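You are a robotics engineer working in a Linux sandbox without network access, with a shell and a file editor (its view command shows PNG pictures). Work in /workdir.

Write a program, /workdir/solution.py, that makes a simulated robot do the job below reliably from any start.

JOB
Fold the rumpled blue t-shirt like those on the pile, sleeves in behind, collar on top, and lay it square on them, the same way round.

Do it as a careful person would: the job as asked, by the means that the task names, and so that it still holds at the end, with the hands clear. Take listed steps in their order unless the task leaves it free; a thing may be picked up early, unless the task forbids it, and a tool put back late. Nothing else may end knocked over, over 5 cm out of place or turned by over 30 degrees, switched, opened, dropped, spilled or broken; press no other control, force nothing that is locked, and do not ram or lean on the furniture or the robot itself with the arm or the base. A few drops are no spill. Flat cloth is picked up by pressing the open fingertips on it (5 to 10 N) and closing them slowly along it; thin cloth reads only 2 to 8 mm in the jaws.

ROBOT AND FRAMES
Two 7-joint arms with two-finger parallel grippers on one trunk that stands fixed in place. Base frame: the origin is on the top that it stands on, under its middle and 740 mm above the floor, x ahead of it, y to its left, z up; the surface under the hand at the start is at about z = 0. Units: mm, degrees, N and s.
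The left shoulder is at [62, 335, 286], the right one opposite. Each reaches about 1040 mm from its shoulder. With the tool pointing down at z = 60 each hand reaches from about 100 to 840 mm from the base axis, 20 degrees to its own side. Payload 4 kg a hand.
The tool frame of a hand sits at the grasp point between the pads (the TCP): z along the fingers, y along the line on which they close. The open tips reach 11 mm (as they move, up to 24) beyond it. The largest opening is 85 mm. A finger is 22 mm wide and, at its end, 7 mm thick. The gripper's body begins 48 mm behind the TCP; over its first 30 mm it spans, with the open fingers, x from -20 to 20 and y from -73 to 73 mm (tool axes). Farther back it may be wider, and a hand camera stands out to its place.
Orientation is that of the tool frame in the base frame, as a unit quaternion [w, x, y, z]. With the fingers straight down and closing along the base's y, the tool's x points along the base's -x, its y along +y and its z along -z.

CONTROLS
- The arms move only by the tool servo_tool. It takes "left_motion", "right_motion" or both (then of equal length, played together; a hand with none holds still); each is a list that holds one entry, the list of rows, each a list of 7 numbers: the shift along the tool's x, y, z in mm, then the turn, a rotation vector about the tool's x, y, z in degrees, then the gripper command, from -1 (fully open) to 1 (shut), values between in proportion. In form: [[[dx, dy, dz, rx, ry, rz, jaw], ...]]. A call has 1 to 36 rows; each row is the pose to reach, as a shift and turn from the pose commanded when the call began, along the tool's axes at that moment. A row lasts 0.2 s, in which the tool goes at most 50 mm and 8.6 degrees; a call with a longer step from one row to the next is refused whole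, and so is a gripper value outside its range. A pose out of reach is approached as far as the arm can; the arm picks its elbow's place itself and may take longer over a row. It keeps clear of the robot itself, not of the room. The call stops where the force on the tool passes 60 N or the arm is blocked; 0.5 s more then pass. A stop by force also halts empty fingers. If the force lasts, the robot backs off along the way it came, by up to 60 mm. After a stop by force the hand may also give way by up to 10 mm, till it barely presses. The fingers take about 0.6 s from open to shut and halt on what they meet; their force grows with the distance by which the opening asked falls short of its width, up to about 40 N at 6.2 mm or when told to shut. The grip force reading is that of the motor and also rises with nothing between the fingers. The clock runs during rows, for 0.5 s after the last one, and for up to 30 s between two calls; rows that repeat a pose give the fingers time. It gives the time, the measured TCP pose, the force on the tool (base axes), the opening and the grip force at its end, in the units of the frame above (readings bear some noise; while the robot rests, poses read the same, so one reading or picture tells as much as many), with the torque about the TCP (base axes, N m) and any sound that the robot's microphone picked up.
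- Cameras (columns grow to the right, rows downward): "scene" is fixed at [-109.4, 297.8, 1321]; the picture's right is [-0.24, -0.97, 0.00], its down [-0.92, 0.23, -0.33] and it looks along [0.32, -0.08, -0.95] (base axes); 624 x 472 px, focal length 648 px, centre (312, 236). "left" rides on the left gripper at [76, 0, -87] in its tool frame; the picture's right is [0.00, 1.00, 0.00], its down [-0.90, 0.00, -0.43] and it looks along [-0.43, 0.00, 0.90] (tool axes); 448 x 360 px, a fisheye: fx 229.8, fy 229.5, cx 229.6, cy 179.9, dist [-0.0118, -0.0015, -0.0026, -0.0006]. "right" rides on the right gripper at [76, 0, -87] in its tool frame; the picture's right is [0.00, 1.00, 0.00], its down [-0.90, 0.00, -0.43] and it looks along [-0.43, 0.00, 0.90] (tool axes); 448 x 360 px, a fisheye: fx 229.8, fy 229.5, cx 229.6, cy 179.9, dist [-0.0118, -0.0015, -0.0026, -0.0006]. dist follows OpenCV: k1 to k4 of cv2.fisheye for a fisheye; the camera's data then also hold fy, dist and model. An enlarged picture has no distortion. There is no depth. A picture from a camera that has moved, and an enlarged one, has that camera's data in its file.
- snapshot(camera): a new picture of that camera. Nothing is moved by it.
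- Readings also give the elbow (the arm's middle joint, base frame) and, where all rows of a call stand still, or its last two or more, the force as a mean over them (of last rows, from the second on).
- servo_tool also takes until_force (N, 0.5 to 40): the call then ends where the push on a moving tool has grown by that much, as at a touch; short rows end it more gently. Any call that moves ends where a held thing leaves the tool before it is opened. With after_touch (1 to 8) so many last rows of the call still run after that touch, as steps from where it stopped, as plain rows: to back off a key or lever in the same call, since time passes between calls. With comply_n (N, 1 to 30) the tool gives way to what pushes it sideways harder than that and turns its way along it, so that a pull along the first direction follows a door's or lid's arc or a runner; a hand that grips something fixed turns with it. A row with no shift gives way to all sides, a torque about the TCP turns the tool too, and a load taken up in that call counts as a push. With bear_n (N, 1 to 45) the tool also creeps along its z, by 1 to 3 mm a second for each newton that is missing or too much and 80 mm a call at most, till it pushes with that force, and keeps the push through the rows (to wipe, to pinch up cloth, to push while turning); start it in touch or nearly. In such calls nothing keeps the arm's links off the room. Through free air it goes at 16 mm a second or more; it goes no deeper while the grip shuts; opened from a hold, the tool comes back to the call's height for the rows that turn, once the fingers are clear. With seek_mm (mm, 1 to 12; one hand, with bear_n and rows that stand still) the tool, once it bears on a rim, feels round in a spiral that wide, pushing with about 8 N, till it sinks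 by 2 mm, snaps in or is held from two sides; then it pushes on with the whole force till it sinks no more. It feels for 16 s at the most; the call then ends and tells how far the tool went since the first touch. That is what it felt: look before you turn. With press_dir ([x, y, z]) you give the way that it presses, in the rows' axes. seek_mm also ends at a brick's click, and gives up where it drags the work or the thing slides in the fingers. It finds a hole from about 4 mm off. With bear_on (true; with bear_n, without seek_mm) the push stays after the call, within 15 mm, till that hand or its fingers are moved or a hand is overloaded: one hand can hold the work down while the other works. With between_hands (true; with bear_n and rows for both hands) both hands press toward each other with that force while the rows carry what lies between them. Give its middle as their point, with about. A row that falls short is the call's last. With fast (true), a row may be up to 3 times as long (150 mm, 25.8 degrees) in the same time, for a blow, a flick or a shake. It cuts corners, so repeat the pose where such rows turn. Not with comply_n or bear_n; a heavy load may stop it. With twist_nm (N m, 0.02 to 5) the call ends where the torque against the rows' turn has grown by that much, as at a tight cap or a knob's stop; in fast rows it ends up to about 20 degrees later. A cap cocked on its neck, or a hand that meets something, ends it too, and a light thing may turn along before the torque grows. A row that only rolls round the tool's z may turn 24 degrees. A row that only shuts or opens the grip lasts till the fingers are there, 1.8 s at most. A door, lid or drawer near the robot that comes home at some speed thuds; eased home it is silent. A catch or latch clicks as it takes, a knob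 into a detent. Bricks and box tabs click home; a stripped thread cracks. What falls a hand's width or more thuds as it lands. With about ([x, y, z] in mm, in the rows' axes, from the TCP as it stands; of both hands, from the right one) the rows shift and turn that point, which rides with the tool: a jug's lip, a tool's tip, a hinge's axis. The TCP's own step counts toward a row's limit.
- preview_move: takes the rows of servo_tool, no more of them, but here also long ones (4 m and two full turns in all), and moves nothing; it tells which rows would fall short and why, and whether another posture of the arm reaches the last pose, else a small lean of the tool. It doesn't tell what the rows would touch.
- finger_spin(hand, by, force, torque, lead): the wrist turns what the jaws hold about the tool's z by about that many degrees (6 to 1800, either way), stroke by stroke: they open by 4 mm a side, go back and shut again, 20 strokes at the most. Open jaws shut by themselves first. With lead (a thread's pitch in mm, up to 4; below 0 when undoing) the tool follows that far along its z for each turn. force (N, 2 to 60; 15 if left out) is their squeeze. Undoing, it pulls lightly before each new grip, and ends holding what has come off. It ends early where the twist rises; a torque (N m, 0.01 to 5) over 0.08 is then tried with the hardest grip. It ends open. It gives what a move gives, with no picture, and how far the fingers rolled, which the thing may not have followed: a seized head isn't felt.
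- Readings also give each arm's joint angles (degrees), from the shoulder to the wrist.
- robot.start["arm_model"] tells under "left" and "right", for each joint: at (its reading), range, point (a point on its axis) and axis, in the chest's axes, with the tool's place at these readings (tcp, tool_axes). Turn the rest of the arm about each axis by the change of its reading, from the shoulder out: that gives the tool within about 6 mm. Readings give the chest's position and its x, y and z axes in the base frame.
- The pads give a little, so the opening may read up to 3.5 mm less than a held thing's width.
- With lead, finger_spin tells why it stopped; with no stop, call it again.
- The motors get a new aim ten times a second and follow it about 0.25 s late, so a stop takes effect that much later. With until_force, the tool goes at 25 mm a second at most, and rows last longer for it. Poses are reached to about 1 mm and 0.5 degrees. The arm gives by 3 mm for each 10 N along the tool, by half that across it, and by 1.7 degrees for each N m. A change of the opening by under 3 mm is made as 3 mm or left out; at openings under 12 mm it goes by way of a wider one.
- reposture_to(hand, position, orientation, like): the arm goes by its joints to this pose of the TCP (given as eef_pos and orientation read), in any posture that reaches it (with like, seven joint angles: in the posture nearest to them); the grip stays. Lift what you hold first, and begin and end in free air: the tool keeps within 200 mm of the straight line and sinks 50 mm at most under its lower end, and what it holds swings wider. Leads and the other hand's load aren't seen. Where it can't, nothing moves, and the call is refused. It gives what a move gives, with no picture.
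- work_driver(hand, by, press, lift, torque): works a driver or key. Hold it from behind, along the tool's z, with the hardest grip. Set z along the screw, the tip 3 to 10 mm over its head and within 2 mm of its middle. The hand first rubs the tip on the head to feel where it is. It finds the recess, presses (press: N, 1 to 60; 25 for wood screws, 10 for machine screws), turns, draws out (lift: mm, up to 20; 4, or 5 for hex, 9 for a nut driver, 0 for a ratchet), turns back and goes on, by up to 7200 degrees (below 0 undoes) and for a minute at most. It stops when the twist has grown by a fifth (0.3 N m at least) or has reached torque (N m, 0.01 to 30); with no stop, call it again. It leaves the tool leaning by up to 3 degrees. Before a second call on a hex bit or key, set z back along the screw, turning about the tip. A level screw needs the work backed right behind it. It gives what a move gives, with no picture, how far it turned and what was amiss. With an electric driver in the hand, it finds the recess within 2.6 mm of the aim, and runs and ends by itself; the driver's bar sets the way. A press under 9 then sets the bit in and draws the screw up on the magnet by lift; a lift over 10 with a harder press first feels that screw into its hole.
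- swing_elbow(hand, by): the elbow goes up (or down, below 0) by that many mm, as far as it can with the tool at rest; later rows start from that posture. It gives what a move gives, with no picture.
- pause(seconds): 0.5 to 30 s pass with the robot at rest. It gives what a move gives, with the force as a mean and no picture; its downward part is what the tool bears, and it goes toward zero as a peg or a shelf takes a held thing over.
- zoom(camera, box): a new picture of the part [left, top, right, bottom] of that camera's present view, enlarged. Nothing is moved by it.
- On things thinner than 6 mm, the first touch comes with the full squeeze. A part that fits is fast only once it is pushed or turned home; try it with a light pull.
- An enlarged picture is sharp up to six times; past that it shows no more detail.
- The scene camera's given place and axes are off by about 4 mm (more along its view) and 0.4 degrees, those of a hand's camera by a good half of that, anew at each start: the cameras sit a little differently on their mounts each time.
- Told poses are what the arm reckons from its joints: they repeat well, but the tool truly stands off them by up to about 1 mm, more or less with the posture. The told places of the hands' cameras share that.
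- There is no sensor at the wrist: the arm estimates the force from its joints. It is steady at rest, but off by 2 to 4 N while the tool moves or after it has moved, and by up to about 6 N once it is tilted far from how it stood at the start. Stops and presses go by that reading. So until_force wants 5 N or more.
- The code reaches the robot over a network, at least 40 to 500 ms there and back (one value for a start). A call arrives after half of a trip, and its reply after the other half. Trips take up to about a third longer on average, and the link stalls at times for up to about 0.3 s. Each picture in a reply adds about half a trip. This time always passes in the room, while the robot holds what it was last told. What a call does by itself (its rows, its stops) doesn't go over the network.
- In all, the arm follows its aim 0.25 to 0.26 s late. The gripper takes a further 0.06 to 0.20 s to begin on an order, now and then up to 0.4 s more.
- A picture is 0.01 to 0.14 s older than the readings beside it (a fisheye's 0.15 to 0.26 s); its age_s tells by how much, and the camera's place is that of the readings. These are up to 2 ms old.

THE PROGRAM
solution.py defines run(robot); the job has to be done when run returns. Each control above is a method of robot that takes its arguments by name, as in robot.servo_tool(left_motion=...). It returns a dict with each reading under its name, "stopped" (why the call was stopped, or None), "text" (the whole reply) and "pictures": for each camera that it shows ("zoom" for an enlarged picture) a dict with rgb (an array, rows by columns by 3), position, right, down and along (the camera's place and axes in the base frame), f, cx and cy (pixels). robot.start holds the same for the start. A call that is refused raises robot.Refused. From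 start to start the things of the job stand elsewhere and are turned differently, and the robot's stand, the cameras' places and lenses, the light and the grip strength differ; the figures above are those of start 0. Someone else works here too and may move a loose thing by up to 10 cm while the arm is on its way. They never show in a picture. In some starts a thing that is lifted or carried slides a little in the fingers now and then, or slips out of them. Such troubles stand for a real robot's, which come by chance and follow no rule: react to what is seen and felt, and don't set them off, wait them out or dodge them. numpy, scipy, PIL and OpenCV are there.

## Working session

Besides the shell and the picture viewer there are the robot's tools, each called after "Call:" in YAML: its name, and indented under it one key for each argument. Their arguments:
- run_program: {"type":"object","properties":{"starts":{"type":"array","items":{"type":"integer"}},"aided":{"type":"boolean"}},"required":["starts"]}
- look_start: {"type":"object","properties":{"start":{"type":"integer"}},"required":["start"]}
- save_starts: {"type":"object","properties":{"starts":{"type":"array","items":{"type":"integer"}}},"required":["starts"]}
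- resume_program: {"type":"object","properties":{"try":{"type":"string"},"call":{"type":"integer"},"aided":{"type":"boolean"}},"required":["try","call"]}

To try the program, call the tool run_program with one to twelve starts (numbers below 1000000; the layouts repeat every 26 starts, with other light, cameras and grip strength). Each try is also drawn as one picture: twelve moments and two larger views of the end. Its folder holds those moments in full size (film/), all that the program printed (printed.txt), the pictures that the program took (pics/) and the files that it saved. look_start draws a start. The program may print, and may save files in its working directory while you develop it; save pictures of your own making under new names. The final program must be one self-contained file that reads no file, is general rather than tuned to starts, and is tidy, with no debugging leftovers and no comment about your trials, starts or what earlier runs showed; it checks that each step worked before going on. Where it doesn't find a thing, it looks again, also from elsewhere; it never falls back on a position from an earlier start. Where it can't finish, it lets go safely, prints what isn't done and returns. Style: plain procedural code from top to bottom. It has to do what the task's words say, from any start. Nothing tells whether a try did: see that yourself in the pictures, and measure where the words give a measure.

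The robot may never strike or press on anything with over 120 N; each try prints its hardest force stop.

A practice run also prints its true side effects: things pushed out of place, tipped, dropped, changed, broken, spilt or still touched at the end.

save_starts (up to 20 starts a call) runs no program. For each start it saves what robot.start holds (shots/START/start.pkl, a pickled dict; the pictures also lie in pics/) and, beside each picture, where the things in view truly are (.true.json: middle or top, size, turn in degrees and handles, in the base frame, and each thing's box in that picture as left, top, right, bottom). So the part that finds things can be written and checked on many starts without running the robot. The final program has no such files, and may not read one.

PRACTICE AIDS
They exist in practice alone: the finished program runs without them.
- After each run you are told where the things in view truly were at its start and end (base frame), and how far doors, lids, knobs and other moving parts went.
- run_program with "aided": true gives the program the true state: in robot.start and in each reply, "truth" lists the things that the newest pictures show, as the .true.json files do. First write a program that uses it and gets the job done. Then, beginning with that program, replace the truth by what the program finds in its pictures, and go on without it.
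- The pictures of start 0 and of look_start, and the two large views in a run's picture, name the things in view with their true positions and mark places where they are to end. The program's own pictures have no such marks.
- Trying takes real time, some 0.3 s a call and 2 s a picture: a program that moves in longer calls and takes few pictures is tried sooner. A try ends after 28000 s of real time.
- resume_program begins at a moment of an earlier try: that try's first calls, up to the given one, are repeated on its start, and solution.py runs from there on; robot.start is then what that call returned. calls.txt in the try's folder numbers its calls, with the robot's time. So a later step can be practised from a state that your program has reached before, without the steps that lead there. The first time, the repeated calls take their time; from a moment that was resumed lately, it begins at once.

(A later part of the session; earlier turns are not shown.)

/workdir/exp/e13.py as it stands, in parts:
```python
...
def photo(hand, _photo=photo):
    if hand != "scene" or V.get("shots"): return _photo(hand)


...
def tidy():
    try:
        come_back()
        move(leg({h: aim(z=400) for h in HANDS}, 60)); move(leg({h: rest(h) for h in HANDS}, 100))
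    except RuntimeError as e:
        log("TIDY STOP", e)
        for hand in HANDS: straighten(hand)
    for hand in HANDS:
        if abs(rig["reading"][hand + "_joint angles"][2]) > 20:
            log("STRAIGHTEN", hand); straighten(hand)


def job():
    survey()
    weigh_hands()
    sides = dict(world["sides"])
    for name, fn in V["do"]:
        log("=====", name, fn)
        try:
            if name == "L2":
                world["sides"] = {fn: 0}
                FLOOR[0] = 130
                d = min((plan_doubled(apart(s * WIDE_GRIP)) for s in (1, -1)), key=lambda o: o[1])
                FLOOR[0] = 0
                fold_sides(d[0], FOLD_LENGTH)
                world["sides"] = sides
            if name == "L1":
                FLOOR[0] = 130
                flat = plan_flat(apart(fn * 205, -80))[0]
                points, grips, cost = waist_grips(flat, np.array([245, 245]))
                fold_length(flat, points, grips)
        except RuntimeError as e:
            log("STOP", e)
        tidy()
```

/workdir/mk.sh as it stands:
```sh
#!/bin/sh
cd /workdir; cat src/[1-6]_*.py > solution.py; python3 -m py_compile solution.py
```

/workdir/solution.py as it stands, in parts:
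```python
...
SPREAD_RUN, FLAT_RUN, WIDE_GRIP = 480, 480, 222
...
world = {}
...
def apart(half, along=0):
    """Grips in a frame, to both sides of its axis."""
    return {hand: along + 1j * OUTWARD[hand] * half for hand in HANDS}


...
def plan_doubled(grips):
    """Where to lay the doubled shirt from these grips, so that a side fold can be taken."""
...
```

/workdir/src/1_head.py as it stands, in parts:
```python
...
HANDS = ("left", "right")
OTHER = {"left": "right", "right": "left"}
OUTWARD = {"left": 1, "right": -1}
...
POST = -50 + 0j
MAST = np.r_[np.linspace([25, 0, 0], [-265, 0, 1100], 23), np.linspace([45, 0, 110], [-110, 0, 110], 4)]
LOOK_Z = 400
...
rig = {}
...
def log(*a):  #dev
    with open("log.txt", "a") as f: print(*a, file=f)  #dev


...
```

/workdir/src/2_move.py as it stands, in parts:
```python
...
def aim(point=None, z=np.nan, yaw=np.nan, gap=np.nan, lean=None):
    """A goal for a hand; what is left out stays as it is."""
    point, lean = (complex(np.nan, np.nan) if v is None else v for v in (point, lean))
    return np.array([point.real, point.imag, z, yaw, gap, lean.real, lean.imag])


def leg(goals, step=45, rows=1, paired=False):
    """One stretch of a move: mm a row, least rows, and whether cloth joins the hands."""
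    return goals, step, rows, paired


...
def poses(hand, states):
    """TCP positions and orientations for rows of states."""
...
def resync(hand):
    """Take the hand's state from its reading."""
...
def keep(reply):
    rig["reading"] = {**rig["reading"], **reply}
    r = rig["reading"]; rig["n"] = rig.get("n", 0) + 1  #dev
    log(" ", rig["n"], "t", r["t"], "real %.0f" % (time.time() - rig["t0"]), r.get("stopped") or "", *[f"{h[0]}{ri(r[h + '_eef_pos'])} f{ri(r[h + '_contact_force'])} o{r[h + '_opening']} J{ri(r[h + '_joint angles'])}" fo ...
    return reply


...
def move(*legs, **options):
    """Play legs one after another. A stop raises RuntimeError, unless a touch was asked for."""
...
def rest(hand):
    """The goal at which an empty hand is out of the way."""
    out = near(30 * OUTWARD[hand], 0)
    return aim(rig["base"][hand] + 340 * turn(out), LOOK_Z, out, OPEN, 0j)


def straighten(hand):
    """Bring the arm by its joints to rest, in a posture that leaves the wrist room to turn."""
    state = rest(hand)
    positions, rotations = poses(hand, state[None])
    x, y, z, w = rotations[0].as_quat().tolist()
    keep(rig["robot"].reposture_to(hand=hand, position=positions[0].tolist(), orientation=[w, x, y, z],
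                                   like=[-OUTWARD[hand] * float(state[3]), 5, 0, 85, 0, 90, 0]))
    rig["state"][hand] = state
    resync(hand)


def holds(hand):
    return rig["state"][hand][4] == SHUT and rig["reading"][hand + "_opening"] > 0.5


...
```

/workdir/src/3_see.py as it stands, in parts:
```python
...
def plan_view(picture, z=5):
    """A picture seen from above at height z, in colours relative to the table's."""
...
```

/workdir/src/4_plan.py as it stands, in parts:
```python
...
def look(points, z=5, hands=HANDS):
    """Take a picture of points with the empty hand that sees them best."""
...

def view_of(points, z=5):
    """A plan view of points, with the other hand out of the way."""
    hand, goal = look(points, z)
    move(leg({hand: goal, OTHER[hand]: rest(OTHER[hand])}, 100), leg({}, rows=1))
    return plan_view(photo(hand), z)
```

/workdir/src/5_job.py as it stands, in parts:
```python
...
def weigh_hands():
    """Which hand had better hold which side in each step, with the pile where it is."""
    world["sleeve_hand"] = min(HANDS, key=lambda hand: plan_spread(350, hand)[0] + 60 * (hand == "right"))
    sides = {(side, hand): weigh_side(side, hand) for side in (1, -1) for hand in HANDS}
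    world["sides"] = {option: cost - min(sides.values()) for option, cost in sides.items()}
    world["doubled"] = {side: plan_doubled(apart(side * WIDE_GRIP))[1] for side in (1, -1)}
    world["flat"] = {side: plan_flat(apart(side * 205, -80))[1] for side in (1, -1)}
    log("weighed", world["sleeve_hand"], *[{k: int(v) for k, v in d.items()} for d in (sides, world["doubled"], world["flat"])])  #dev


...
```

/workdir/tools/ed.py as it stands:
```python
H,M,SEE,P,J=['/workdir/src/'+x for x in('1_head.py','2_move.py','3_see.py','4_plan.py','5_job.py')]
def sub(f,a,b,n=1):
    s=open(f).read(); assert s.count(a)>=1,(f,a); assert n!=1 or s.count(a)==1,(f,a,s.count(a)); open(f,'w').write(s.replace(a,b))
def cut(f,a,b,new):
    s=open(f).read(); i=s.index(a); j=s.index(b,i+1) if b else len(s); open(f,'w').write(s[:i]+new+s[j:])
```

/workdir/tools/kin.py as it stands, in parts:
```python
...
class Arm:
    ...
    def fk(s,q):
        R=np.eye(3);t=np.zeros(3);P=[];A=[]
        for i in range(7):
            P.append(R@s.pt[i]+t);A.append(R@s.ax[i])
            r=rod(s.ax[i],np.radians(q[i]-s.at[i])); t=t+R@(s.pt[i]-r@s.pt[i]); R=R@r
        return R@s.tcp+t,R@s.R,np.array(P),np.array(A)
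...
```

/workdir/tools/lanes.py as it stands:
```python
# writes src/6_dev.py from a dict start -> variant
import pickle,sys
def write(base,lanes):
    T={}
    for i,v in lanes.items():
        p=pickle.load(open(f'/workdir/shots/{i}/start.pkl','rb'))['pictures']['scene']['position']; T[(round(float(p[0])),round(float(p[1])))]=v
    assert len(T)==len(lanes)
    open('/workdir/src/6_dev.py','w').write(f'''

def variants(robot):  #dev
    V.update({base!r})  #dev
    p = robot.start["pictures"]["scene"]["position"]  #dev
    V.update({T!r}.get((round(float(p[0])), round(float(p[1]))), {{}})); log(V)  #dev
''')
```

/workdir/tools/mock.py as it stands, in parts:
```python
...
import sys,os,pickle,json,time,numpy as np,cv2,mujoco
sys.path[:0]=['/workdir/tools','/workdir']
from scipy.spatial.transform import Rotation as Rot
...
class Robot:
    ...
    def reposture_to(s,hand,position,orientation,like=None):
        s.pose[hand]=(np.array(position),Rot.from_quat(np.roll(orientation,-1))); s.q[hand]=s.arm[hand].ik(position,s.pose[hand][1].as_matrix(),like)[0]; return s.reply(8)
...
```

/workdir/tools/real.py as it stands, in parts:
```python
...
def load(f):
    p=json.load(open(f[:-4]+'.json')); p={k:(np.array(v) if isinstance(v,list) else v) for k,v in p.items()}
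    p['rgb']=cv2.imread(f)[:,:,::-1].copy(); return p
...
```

```bash
cd /workdir; cat tools/kin.py | head -40; grep -B3 -A1 "robot's body" runs/013_start{0,9,24}/log.txt | grep " t " | cut -c1-250; sed -n 20,30p runs/013_start0/calls.txt | cut -c1-200
```

```text
import numpy as np, pickle
from scipy.spatial.transform import Rotation as Rot
def rod(a,t):
    K=np.array([[0,-a[2],a[1]],[a[2],0,-a[0]],[-a[1],a[0],0]])
    return np.eye(3)+np.sin(t)*K+(1-np.cos(t))*K@K
class Arm:
    def __init__(s,start,h):
        m=start['arm_model'][h]; c=np.array(start['chest position'])
        s.at=np.array(m['at']); s.rng=np.array(m['range']); s.pt=np.array(m['point'])+c
        s.ax=np.array(m['axis']); s.ax/=np.linalg.norm(s.ax,axis=1)[:,None]
        s.tcp=np.array(m['tcp'])+c; s.R=Rot.from_matrix(np.array(m['tool_axes']).T).as_matrix()
    def fk(s,q):
        R=np.eye(3);t=np.zeros(3);P=[];A=[]
        for i in range(7):
            P.append(R@s.pt[i]+t);A.append(R@s.ax[i])
            r=rod(s.ax[i],np.radians(q[i]-s.at[i])); t=t+R@(s.pt[i]-r@s.pt[i]); R=R@r
        return R@s.tcp+t,R@s.R,np.array(P),np.array(A)
    def ik(s,p,R,q,it=60,margin=3):
        q=np.array(q,float)
        for k in range(it):
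            p0,R0,P,A=s.fk(q)
            e=np.r_[(p-p0)/300,Rot.from_matrix(R@R0.T).as_rotvec()]
            if np.linalg.norm(e)<1e-3: break
            J=np.vstack([np.cross(A,p0-P).T/300,A.T])
            w=np.ones(7)
            for _ in range(2):
                Jw=J*w; dq=w*(Jw.T@np.linalg.solve(Jw@Jw.T+1e-3*np.eye(6),e))
                w=np.where(((q<=s.rng[:,0]+margin+.1)&(dq<0))|((q>=s.rng[:,1]-margin-.1)&(dq>0)),0,w)
            dq=np.degrees(dq); dq*=min(1,20/np.abs(dq).max())
            q=np.clip(q+dq,s.rng[:,0]+margin,s.rng[:,1]-margin)
        return q,np.linalg.norm(e)
def Rz(a): return Rot.from_euler('z',a,degrees=True).as_matrix()
def tool(yaw=0,tilt=0,roll=0):
    return Rz(yaw)@Rot.from_euler('y',-tilt,degrees=True).as_matrix()@np.diag([1.,-1,-1])@Rz(roll)
runs/013_start0/log.txt-  16 t 42.6 real 66  l[335,287,154] f[0,0,1] o49.9 J[-8,11,-20,129,5,41,-60] r[164,114,152] f[0,1,0] o51.3 J[47,38,-48,96,32,60,120]
runs/013_start0/log.txt-  17 t 46.3 real 70  l[470,149,562] f[-1,2,1] o49.9 J[9,13,-23,47,8,104,-73] r[293,-29,555] f[0,-1,-1] o51.3 J[15,-9,-46,76,17,83,165]
runs/013_start0/log.txt-  18 t 52.0 real 78  l[-84,-211,564] f[0,1,-2] o49.9 J[85,25,-48,38,27,96,-93] r[-306,-124,566] f[2,-2,-2] o51.3 J[18,-22,-84,52,-38,111,30]
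runs/013_start0/log.txt-  25 t 79.5 real 111  l[429,276,562] f[-1,1,0] o48.8 J[1,2,-7,58,0,104,-15] r[196,236,560] f[-1,-3,-1] o50.4 J[65,31,-42,27,30,102,102]
runs/013_start0/log.txt-  26 t 85.7 real 121  l[-88,-212,561] f[1,2,-1] o49.2 J[87,24,-42,38,23,95,-92] r[-310,-131,568] f[4,0,0] o50.4 J[19,-24,-81,52,-40,112,30]
runs/013_start9/log.txt-  32 t 95.4 real 135  l[350,55,156] f[-1,1,1] o49.7 J[24,26,-26,108,15,50,-51] r[108,84,153] f[0,0,1] o49.3 J[50,35,-50,104,32,56,60]
runs/013_start9/log.txt-  33 t 98.9 real 139  l[369,257,562] f[-2,-1,-2] o49.7 J[-5,-6,-15,66,-2,104,-4] r[132,269,556] f[0,1,1] o49.3 J[53,27,-58,46,26,82,78]
runs/013_start9/log.txt-  34 t 105.2 real 147  l[-103,-212,565] f[-2,0,-2] o49.7 J[89,27,-47,34,29,98,-98] r[-339,-145,564] f[0,0,1] o49.3 J[18,-27,-80,49,-45,113,33]
runs/013_start24/log.txt-  29 t 94.6 real 126  l[-237,117,581] f[1,-2,0] o49.9 J[30,-18,-68,58,-34,111,-128] r[-118,306,574] f[1,2,4] o49.9 J[51,24,-72,75,21,32,-55]
runs/013_start24/log.txt-  30 t 98.5 real 131  l[-97,46,359] f[0,-3,-1] o49.9 J[53,-35,-49,116,-17,56,-92] r[26,233,356] f[0,2,2] o49.9 J[64,26,-51,79,32,65,-55]
20 60.1 s servo_tool
21 65.1 s servo_tool
22 67.6 s reposture_to
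23 71.5 s reposture_to
24 76.5 s servo_tool
25 79.5 s servo_tool
26 85.7 s servo_tool
27 89.6 s servo_tool
28 91.3 s servo_tool
29 95.9 s servo_tool
30 98.9 s reposture_to
```

View /workdir/runs/013_start0/film.png

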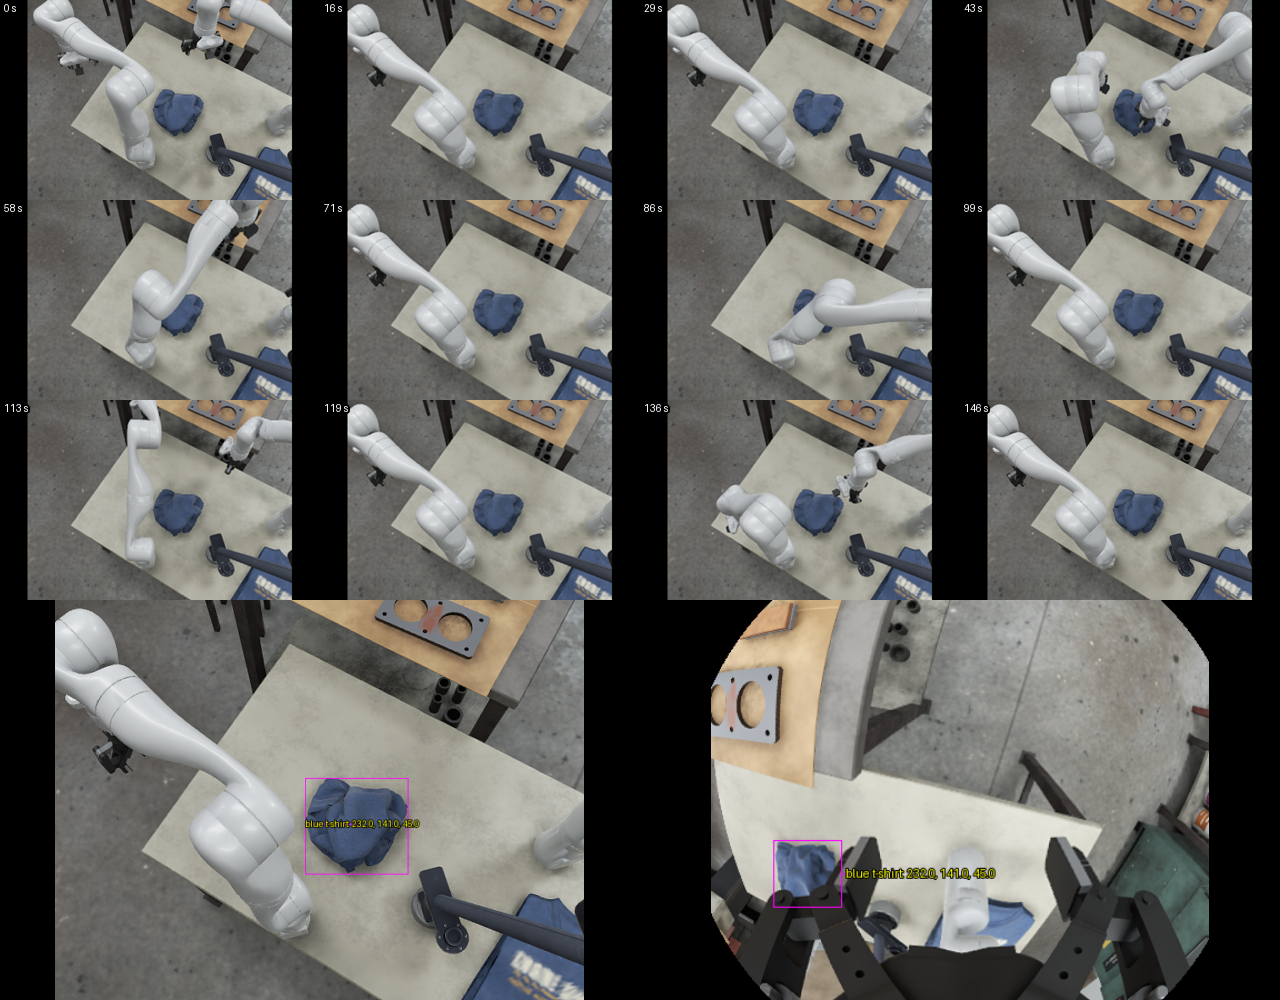

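```bash
cd /workdir; cat > /tmp/c.py <<'E'
import sys,re,pickle; sys.path[:0]=['/workdir/tools','/workdir']
from kin import *
st=pickle.load(open('/workdir/shots/0/start.pkl','rb')); A={h:Arm(st,h) for h in('left','right')}
M=np.linspace([25,0,0],[-265,0,1100],111)
def rep(h,q):
    p,R,P,_=A[h].fk(np.array(q,float)); pts=[P[1],P[3],P[5],p,p+R@[76,0,-87]]; o=[]
    for a,b in ((0,1),(1,2),(2,3),(4,4)):
        s=np.linspace(pts[a],pts[b],30); d=np.linalg.norm(s[:,None]-M,axis=-1); i,j=np.unravel_index(d.argmin(),d.shape); o.append(f'{d.min():.0f}@{i/29:.1f},z{M[j,2]:.0f}')
    return o,[np.round(x).astype(int).tolist() for x in pts[1:]],np.round(R[:,2],2)
for i in (0,3,9,14,24,21):
    L=open(f'/workdir/runs/013_start{i}/log.txt').read().split('\n')
    for k,l in enumerate(L):
        m=re.findall(r'J(\[[^\]]*\])',l)
        if len(m)==2:
            bad="robot's body" in L[k+1]
            for h,q in zip(('left','right'),m):
                o,pts,ax=rep(h,eval(q))
                if min(float(x.split('@')[0]) for x in o)<150: print(i,l.split()[0],'STOP' if bad else '',h,q,o,pts,ax)
E
python3 /tmp/c.py
```

```text
3 19  left [69,23,-48,45,3,89,99] ['318@0.7,z500', '238@0.8,z740', '191@0.7,z620', '132@0.0,z640'] [[124, 183, 675], [45, -82, 823], [-77, -197, 563], [-107, -126, 649]] [-0.39 -0.37 -0.84]
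3 19  right [8,-23,-88,49,-40,112,-128] ['352@0.0,z260', '142@1.0,z870', '139@0.2,z820', '128@0.0,z640'] [[-107, -365, 671], [-218, -141, 861], [-300, -89, 567], [-205, -112, 628]] [-0.26  0.17 -0.95]
3 20  left [48,22,-65,66,-17,61,133] ['346@0.3,z350', '251@1.0,z690', '179@0.6,z620', '110@0.0,z630'] [[168, 223, 678], [77, -68, 754], [-136, -210, 579], [-120, -108, 631]] [-0.69 -0.46 -0.56]
3 20  right [-2,-25,-88,43,-42,112,-130] ['336@1.0,z660', '118@1.0,z880', '104@0.3,z790', '87@0.0,z660'] [[-124, -335, 664], [-213, -117, 873], [-284, -31, 585], [-194, -72, 643]] [-0.23  0.28 -0.93]
3 21  left [83,39,-27,101,22,38,109] ['236@0.9,z530', '120@0.8,z420', '130@0.1,z340', '111@0.0,z190'] [[98, 70, 615], [-26, -120, 397], [-52, -152, 90], [-94, -86, 174]] [-0.08 -0.11 -0.99]
3 21  right [-9,-61,-104,98,-51,67,-94] ['314@0.5,z400', '179@1.0,z440', '179@0.0,z440', '120@0.0,z220'] [[-309, -285, 484], [-263, 12, 392], [-203, 42, 90], [-146, 20, 188]] [ 0.19  0.1  -0.98]
3 22  left [81,28,-32,91,16,60,112] ['275@0.9,z570', '125@0.8,z530', '132@0.4,z390', '87@0.0,z320'] [[97, 139, 659], [-37, -115, 531], [-50, -142, 223], [-97, -77, 306]] [-0.04 -0.09 -1.  ]
3 22  right [-4,-49,-94,92,-42,77,-98] ['328@0.5,z430', '132@1.0,z560', '132@0.0,z560', '87@0.0,z340'] [[-262, -320, 557], [-251, -7, 528], [-212, 38, 225], [-148, 12, 318]] [ 0.13  0.15 -0.98]
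3 28  right [50,35,-50,104,32,57,59] ['332@0.4,z370', '216@1.0,z410', '147@1.0,z120', '117@0.0,z220'] [[218, -153, 633], [109, 86, 461], [110, 83, 152], [35, 94, 238]] [ 0.01 -0.01 -1.  ]
3 41  right [41,24,-51,120,25,48,-61] ['349@0.2,z330', '205@1.0,z410', '126@1.0,z120', '204@0.0,z190'] [[191, -226, 672], [116, -6, 461], [115, -10, 151], [168, 46, 238]] [-0.   -0.01 -1.  ]
3 44  right [39,28,-56,117,31,51,-30] ['348@0.2,z310', '208@1.0,z410', '133@1.0,z120', '184@0.0,z200'] [[215, -215, 660], [118, 10, 463], [122, 9, 153], [131, 85, 240]] [ 0.01 -0.   -1.  ]
3 45  right [32,21,-63,110,22,62,-21] ['352@0.0,z260', '224@1.0,z480', '149@1.0,z190', '197@0.0,z270'] [[188, -260, 681], [116, 8, 534], [119, 8, 225], [127, 84, 312]] [ 0.01 -0.   -1.  ]
9 23  left [74,19,-33,50,-11,82,95] ['319@0.8,z530', '229@0.8,z730', '185@0.6,z640', '141@0.0,z650'] [[103, 203, 685], [41, -78, 811], [-101, -205, 568], [-127, -139, 659]] [-0.46 -0.41 -0.79]
9 24  right [32,-17,-74,72,-54,88,-135] ['352@0.0,z260', '140@1.0,z800', '135@0.1,z770', '185@0.0,z620'] [[-44, -407, 686], [-160, -138, 802], [-369, -112, 575], [-257, -138, 588]] [-0.67  0.09 -0.73]
9 25  left [88,40,-19,99,-5,32,122] ['213@1.0,z550', '122@0.7,z430', '142@0.1,z350', '163@0.0,z210'] [[75, 62, 609], [-26, -134, 384], [-114, -172, 90], [-146, -112, 184]] [-0.29 -0.12 -0.95]
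9 26  left [91,25,-17,94,-3,47,116] ['258@1.0,z620', '111@0.8,z530', '125@0.1,z470', '134@0.0,z340'] [[62, 154, 668], [-40, -105, 522], [-110, -168, 227], [-148, -101, 313]] [-0.22 -0.2  -0.95]
9 32  right [50,35,-50,104,32,56,60] ['332@0.4,z370', '216@1.0,z410', '148@1.0,z120', '118@0.0,z220'] [[218, -153, 633], [109, 86, 461], [108, 87, 152], [33, 96, 239]] [-0.  0. -1.]
9 46  right [42,24,-50,120,25,47,-62] ['348@0.2,z330', '204@1.0,z410', '124@1.0,z120', '204@0.0,z190'] [[189, -224, 672], [114, -5, 459], [113, -6, 150], [167, 48, 237]] [-0. -0. -1.]
9 49  right [39,29,-57,117,31,51,-30] ['348@0.2,z310', '206@1.0,z410', '125@1.0,z120', '177@0.0,z200'] [[220, -211, 656], [116, 12, 460], [114, 9, 151], [123, 86, 237]] [-0.01 -0.01 -1.  ]
9 50  right [32,22,-64,110,22,62,-22] ['352@0.0,z270', '223@1.0,z480', '142@1.0,z190', '192@0.0,z270'] [[194, -257, 678], [115, 10, 532], [112, 9, 223], [122, 85, 309]] [-0.01 -0.   -1.  ]
14 18  left [60,25,-67,53,6,76,100] ['329@0.5,z430', '225@1.0,z750', '171@0.6,z650', '118@0.0,z650'] [[154, 185, 670], [34, -73, 802], [-132, -202, 575], [-143, -118, 653]] [-0.54 -0.42 -0.73]
14 18  right [6,-24,-88,45,-46,110,-130] ['352@0.0,z260', '150@1.0,z880', '147@0.2,z840', '139@0.0,z660'] [[-115, -360, 668], [-227, -148, 871], [-335, -84, 588], [-234, -107, 640]] [-0.35  0.21 -0.91]
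14 19  left [73,44,-44,101,30,45,87] ['264@0.7,z450', '126@0.9,z400', '119@0.4,z270', '119@0.0,z210'] [[151, 56, 592], [-25, -118, 397], [-71, -120, 91], [-119, -75, 186]] [-0.15 -0.01 -0.99]
14 20  left [71,32,-50,92,24,65,90] ['293@0.7,z490', '124@0.9,z520', '112@0.7,z330', '88@0.0,z330'] [[138, 126, 645], [-41, -106, 532], [-59, -115, 223], [-115, -68, 312]] [-0.06 -0.03 -1.  ]
14 20  right [-6,-48,-97,88,-49,84,-97] ['322@0.6,z470', '141@1.0,z570', '141@0.0,z570', '130@0.0,z350'] [[-257, -309, 563], [-262, 4, 537], [-270, 16, 228], [-192, 3, 312]] [-0.02  0.04 -1.  ]
14 25  right [51,32,-45,105,27,54,67] ['333@0.4,z370', '223@1.0,z410', '150@1.0,z120', '116@0.0,z220'] [[203, -164, 645], [118, 79, 465], [115, 80, 155], [40, 87, 243]] [-0.01  0.01 -1.  ]
14 29  left [80,41,-40,85,20,30,-87] ['244@0.8,z500', '141@0.7,z490', '172@0.0,z460', '304@0.0,z290'] [[114, 63, 606], [-55, -166, 472], [-174, -296, 218], [-78, -302, 282]] [-0.38 -0.42 -0.82]
14 42  right [39,23,-51,120,24,48,-59] ['350@0.1,z300', '215@1.0,z410', '136@1.0,z120', '213@0.0,z190'] [[189, -235, 675], [124, -10, 465], [124, -12, 156], [177, 43, 242]] [-0.   -0.01 -1.  ]
14 45  right [36,27,-57,118,30,51,-25] ['350@0.1,z300', '218@1.0,z410', '141@1.0,z120', '185@0.0,z200'] [[215, -227, 663], [127, 1, 465], [130, -1, 156], [136, 75, 242]] [ 0.01 -0.01 -1.  ]
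24 18  left [28,-18,-70,55,-31,112,2] ['352@0.0,z260', '185@1.0,z870', '138@0.8,z670', '100@0.0,z710'] [[-55, 402, 684], [-151, 176, 881], [-225, 110, 588], [-237, 64, 694]] [-0.24 -0.22 -0.95]
24 18  right [76,14,-44,74,35,38,-68] ['333@0.7,z500', '107@1.0,z700', '107@0.0,z700', '280@0.0,z650'] [[90, -237, 695], [-63, 36, 728], [-114, 303, 581], [-58, 264, 674]] [-0.16  0.86 -0.47]
24 19  left [5,-51,-102,124,-51,48,40] ['347@0.2,z340', '157@1.0,z420', '144@1.0,z120', '162@0.0,z220'] [[-269, 372, 546], [-193, 111, 388], [-136, 54, 89], [-189, 4, 179]] [ 0.18 -0.18 -0.97]
24 19  right [81,49,-38,89,54,47,-33] ['223@0.8,z450', '142@0.7,z420', '174@0.0,z380', '304@0.0,z200'] [[116, -20, 565], [-55, 173, 384], [-29, 257, 87], [-62, 302, 188]] [ 0.09  0.27 -0.96]
24 20  left [10,-34,-91,111,-30,68,28] ['352@0.0,z260', '102@1.0,z550', '102@0.0,z550', '127@0.0,z340'] [[-175, 384, 631], [-173, 85, 531], [-143, 63, 224], [-188, 3, 312]] [ 0.1  -0.07 -0.99]
24 28  left [32,-19,-68,58,-34,109,-126] ['352@0.0,z260', '189@1.0,z860', '156@0.6,z700', '147@0.0,z640'] [[-56, 414, 682], [-159, 184, 870], [-250, 121, 581], [-153, 146, 638]] [-0.29 -0.2  -0.93]
24 29  left [30,-18,-68,58,-34,111,-128] ['352@0.0,z260', '181@1.0,z860', '144@0.7,z690', '146@0.0,z640'] [[-53, 406, 684], [-145, 171, 872], [-234, 117, 580], [-138, 146, 638]] [-0.29 -0.17 -0.94]
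24 30 STOP left [53,-35,-49,116,-17,56,-92] ['351@0.0,z260', '219@1.0,z610', '55@1.0,z370', '109@0.0,z430'] [[-82, 531, 628], [-119, 218, 618], [-98, 48, 361], [-28, 90, 443]] [ 0.07 -0.55 -0.83]
21 17  right [38,14,-49,129,16,42,-85] ['352@0.0,z260', '207@1.0,z420', '133@1.0,z130', '217@0.0,z190'] [[141, -276, 695], [106, -64, 466], [107, -60, 156], [180, -44, 244]] [ 0.    0.01 -1.  ]
21 19  left [18,-20,-80,50,-35,116,-128] ['352@0.0,z260', '172@1.0,z880', '155@0.5,z750', '145@0.0,z650'] [[-79, 387, 679], [-187, 171, 881], [-257, 121, 584], [-165, 144, 649]] [-0.23 -0.16 -0.96]
21 20  left [19,-19,-78,52,-35,114,-128] ['352@0.0,z260', '167@1.0,z870', '142@0.6,z730', '136@0.0,z650'] [[-72, 387, 682], [-170, 163, 879], [-249, 109, 585], [-155, 136, 646]] [-0.25 -0.17 -0.95]
21 21  left [-7,-63,-105,97,-44,75,-99] ['320@0.4,z380', '204@1.0,z430', '182@1.0,z130', '116@0.0,z220'] [[-317, 297, 471], [-286, -1, 376], [-185, 14, 84], [-143, 22, 191]] [ 0.32  0.05 -0.94]
21 21  right [96,37,3,99,-8,40,132] ['188@1.0,z580', '140@0.6,z460', '160@0.7,z170', '111@0.0,z180'] [[39, -77, 622], [26, 141, 396], [6, 163, 87], [-47, 108, 174]] [-0.06  0.07 -1.  ]
21 22  left [0,-44,-93,99,-40,77,-97] ['339@0.4,z420', '105@1.0,z560', '105@0.0,z560', '72@0.0,z330'] [[-237, 342, 584], [-219, 32, 533], [-194, 10, 225], [-127, 30, 317]] [ 0.08 -0.07 -0.99]
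21 22  right [99,26,6,89,-3,62,126] ['232@1.0,z620', '151@0.6,z540', '163@1.0,z210', '104@0.0,z300'] [[36, -146, 664], [18, 138, 531], [17, 155, 222], [-43, 103, 307]] [-0.    0.05 -1.  ]
21 30  left [21,-19,-79,52,-34,114,-130] ['352@0.0,z260', '174@1.0,z870', '155@0.5,z740', '148@0.0,z650'] [[-70, 391, 682], [-180, 172, 878], [-257, 121, 582], [-163, 147, 645]] [-0.25 -0.16 -0.96]
21 49  left [46,21,-45,121,20,46,-26] ['347@0.2,z340', '197@1.0,z410', '116@1.0,z120', '166@0.0,z200'] [[167, 230, 680], [107, 11, 462], [104, 13, 153], [122, -61, 239]] [-0.01  0.01 -1.  ]
21 50  left [39,13,-49,114,12,58,-17] ['352@0.0,z260', '220@1.0,z480', '143@1.0,z190', '191@0.0,z260'] [[135, 279, 697], [112, 13, 531], [114, 14, 222], [131, -60, 309]] [ 0.01  0.   -1.  ]
```

```bash
cd /workdir; sed -i 's/if min(float(x.split(.@.)\[0\]) for x in o)<150:/if bad:/' /tmp/c.py; python3 /tmp/c.py; python3 - <<'E'
import pickle
st=pickle.load(open('/workdir/shots/0/start.pkl','rb')); print(st['arm_model']['left']['range'])
E
```

```text
0 18 STOP left [85,25,-48,38,27,96,-93] ['276@1.0,z610', '161@0.9,z790', '158@0.2,z750', '240@0.0,z610'] [[82, 158, 669], [-46, -72, 841], [-87, -207, 565], [-6, -198, 647]] [-0.13 -0.44 -0.89]
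0 18 STOP right [18,-22,-84,52,-38,111,30] ['352@0.0,z260', '174@1.0,z860', '171@0.2,z810', '217@0.0,z720'] [[-92, -391, 674], [-220, -173, 860], [-305, -126, 566], [-347, -108, 673]] [-0.27  0.15 -0.95]
0 26 STOP left [87,24,-42,38,23,95,-92] ['274@1.0,z620', '160@0.9,z780', '158@0.2,z750', '240@0.0,z610'] [[76, 163, 672], [-47, -71, 842], [-89, -208, 567], [-7, -198, 648]] [-0.14 -0.44 -0.89]
0 26 STOP right [19,-24,-81,52,-40,112,30] ['352@0.0,z260', '184@1.0,z860', '182@0.2,z820', '227@0.0,z720'] [[-104, -398, 668], [-230, -181, 858], [-312, -133, 563], [-354, -115, 669]] [-0.26  0.16 -0.95]
3 30 STOP left [86,26,-48,36,28,101,-93] ['269@1.0,z610', '163@0.9,z790', '160@0.2,z740', '236@0.0,z610'] [[80, 151, 666], [-46, -77, 843], [-78, -194, 558], [1, -190, 642]] [-0.1  -0.38 -0.92]
3 30 STOP right [13,-24,-83,51,-40,111,32] ['352@0.0,z260', '158@1.0,z860', '154@0.2,z800', '202@0.0,z720'] [[-110, -380, 668], [-223, -157, 858], [-302, -98, 565], [-344, -81, 671]] [-0.26  0.19 -0.95]
3 31 STOP left [85,26,-49,37,28,100,-94] ['272@1.0,z610', '164@0.9,z780', '161@0.2,z740', '237@0.0,z600'] [[83, 151, 666], [-44, -78, 840], [-78, -196, 555], [2, -191, 639]] [-0.11 -0.38 -0.92]
3 31 STOP right [19,-27,-80,61,-37,105,35] ['352@0.0,z260', '166@1.0,z830', '165@0.1,z800', '221@0.0,z670'] [[-123, -404, 658], [-242, -157, 812], [-303, -98, 515], [-351, -81, 619]] [-0.2   0.19 -0.96]
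9 34 STOP left [89,27,-47,34,29,98,-98] ['257@1.0,z610', '153@0.9,z780', '154@0.1,z770', '236@0.0,z610'] [[71, 143, 663], [-59, -80, 843], [-100, -213, 567], [-16, -200, 645]] [-0.13 -0.43 -0.89]
9 34 STOP right [18,-27,-80,49,-45,113,33] ['352@0.0,z260', '204@1.0,z870', '204@0.1,z850', '263@0.0,z730'] [[-124, -401, 658], [-256, -197, 857], [-342, -146, 565], [-385, -136, 671]] [-0.28  0.17 -0.95]
14 27 STOP left [88,24,-41,37,22,98,-94] ['272@1.0,z620', '159@0.9,z790', '155@0.3,z740', '230@0.0,z610'] [[73, 163, 672], [-48, -70, 845], [-89, -195, 565], [-7, -187, 645]] [-0.13 -0.41 -0.9 ]
14 27 STOP right [10,-25,-83,46,-45,114,31] ['352@0.0,z260', '165@1.0,z880', '162@0.2,z830', '215@0.0,z740'] [[-119, -373, 664], [-230, -164, 871], [-319, -106, 580], [-358, -91, 688]] [-0.28  0.19 -0.94]
24 30 STOP left [53,-35,-49,116,-17,56,-92] ['351@0.0,z260', '219@1.0,z610', '55@1.0,z370', '109@0.0,z430'] [[-82, 531, 628], [-119, 218, 618], [-98, 48, 361], [-28, 90, 443]] [ 0.07 -0.55 -0.83]
24 30 STOP right [64,26,-51,79,32,65,-55] ['320@0.6,z450', '184@0.9,z600', '187@0.0,z600', '297@0.0,z420'] [[146, -172, 666], [13, 112, 637], [24, 229, 351], [55, 258, 458]] [ 0.04  0.38 -0.92]
[[-175.0, 175.0], [-126.0, 126.0], [-175.0, 175.0], [2.0, 145.0], [-175.0, 175.0], [-117.0, 117.0], [-175.0, 175.0]]
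```

```bash
cd /workdir; python3 - <<'E'
import sys; sys.path.insert(0,'tools')
from ed import *
sub(H,"MAST = np.r_[np.linspace([25, 0, 0], [-265, 0, 1100], 23), np.linspace([45, 0, 110], [-110, 0, 110], 4)]",
"MAST = np.r_[np.linspace([25, 0, 0], [-265, 0, 1100], 23), np.linspace([45, 0, 110], [-110, 0, 110], 4),\n             np.linspace([-70, 0, 880], [-160, 0, 800], 3)]")
sub(J,"{option: cost - min(sides.values()) for","{option: 12 * (cost - min(sides.values())) for")
cut(P,"def view_of(",None,'''def view_of(points, z=5):
    """A plan view of points, with the other hand out of the way."""
    hand, goal = look(points, z)
    legs = leg({hand: goal, OTHER[hand]: rest(OTHER[hand])}, 100), leg({}, rows=1)
    try:
        move(*legs)
    except RuntimeError:
        unwind(0)
        move(*legs)
    return plan_view(photo(hand), z)


''')
cut(M,"def straighten(hand):","def holds(hand)",'''def unwind(allowed):
    """Bring each arm whose elbow has swivelled more than allowed to rest by its joints, so that it has room to turn again."""
    for hand in HANDS:
        if abs(rig["reading"][hand + "_joint angles"][2]) < allowed:
            continue
        if rig["state"][hand][2] < 300:
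            move(leg({hand: aim(z=LOOK_Z)}, 60))
        state = rest(hand)
        positions, rotations = poses(hand, state[None])
        x, y, z, w = rotations[0].as_quat().tolist()
        try:
            keep(rig["robot"].reposture_to(hand=hand, position=positions[0].tolist(), orientation=[w, x, y, z],
                                           like=[-OUTWARD[hand] * float(state[3]), 5, 0, 85, 0, 90, 0]))
        except rig["robot"].Refused as refusal:
            log("REFUSED", refusal)  #dev
            continue
        rig["state"][hand] = state
        resync(hand)


''')
sub(J,"""    for hand in HANDS:
        straighten(hand)
    pictures = []""","""    unwind(0)
    pictures = []""")
sub(J,"""            for hand in HANDS:
                if abs(rig["reading"][hand + "_joint angles"][2]) > 20:
                    straighten(hand)
""","""            unwind(20)
""")
E
./mk.sh; OMP_NUM_THREADS=1 python3 tools/plans.py 5 15 0 21 2; grep weighed /tmp/log.txt
```

```text
5 3.6
15 3.0
0 3.9
21 3.9
2 1.7
weighed left {(1, 'left'): 18, (1, 'right'): 47, (-1, 'left'): 431, (-1, 'right'): 540} {1: 0, -1: 284} {1: 706, -1: 316}
weighed left {(1, 'left'): 18, (1, 'right'): 36, (-1, 'left'): 453, (-1, 'right'): 430} {1: 0, -1: 153} {1: 230, -1: 126}
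weighed left {(1, 'left'): 8, (1, 'right'): 123, (-1, 'left'): 31, (-1, 'right'): 116} {1: 7, -1: 142} {1: 34, -1: 77}
weighed left {(1, 'left'): 9, (1, 'right'): 91, (-1, 'left'): 29, (-1, 'right'): 341} {1: 136, -1: 147} {1: 164, -1: 73}
weighed left {(1, 'left'): 56, (1, 'right'): 123, (-1, 'left'): 68, (-1, 'right'): 142} {1: 87, -1: 39} {1: 102, -1: 19}
```

View /workdir/view/a.png

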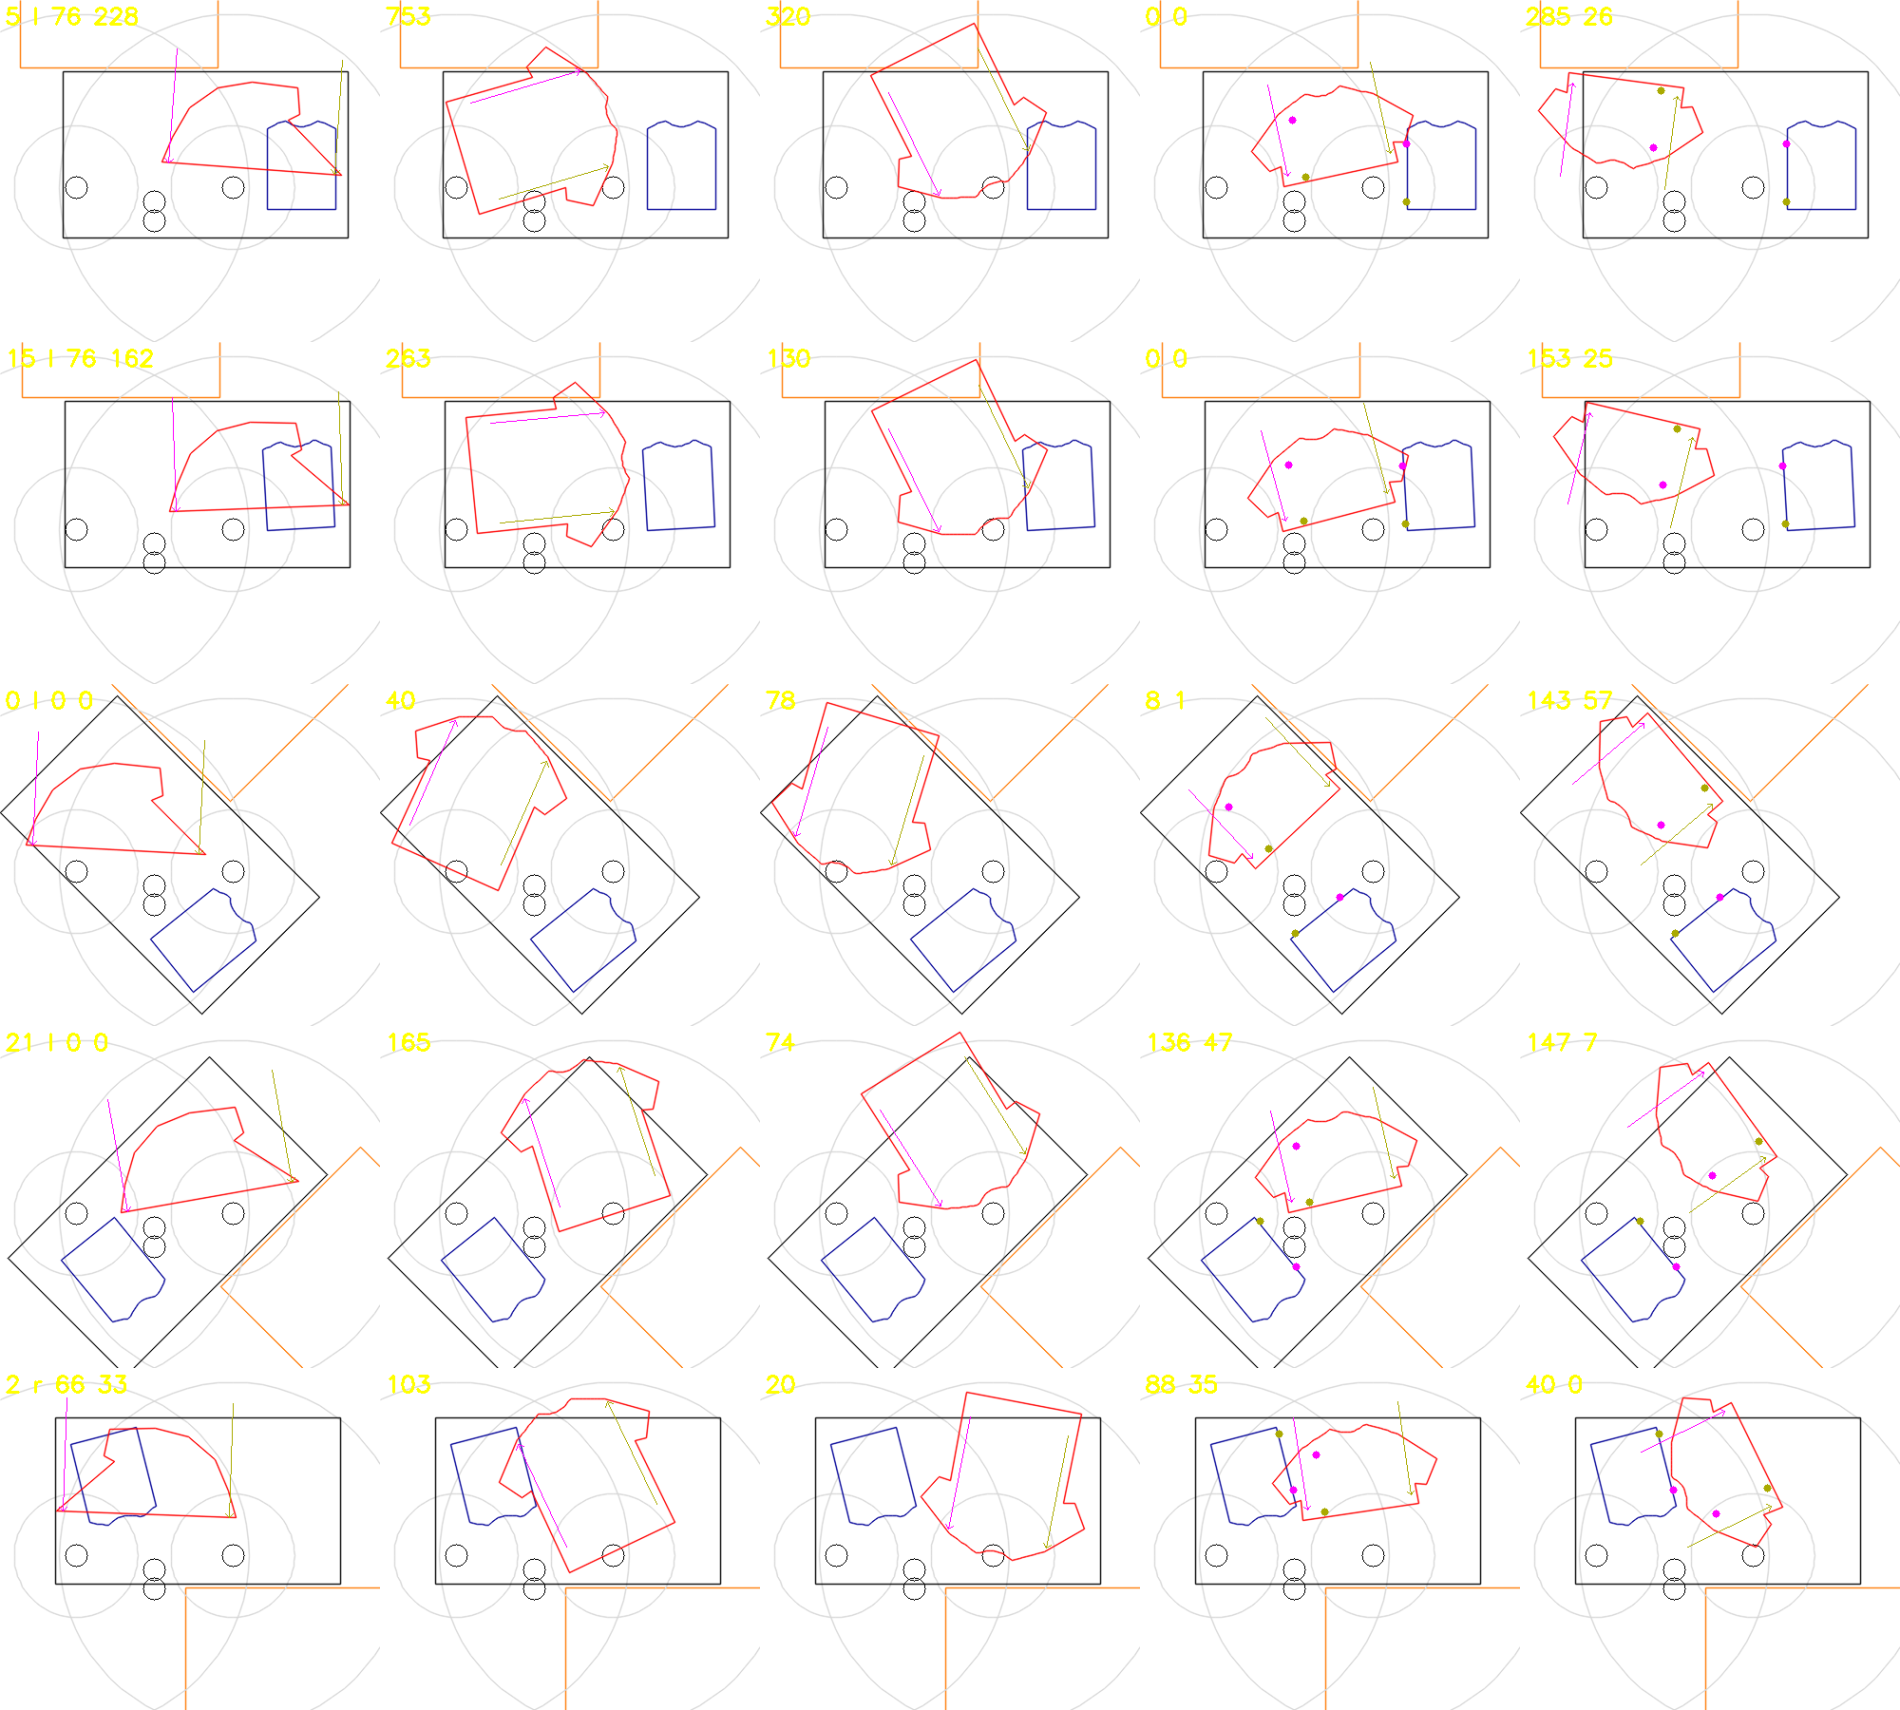

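```bash
cd /workdir; python3 - <<'E'
import sys; sys.path.insert(0,'/workdir/tools')
import lanes
from ed import *
K='/workdir/exp/e13.py'
sub(K,"""                world["sides"] = {fn: 0}
""","")
sub(K,"d = min((plan_doubled(apart(s * WIDE_GRIP)) for s in (1, -1)), key=lambda o: o[1])","d = plan_doubled(apart(fn * WIDE_GRIP))")
cut(K,"    except RuntimeError as e:\n        log(\"TIDY STOP\"","def job():",'''    except RuntimeError as e:
        log("TIDY STOP", e)
        unwind(0)
    unwind(20)


''')
lanes.write({'do':[('L2',1),('L2',-1)]},{i:{'do':[('L1',-1),('L2',-1)]} for i in (5,15)})
E
./mk.sh; cat exp/e13.py >> solution.py; python3 -m py_compile solution.py
```

```text
(no output)
```

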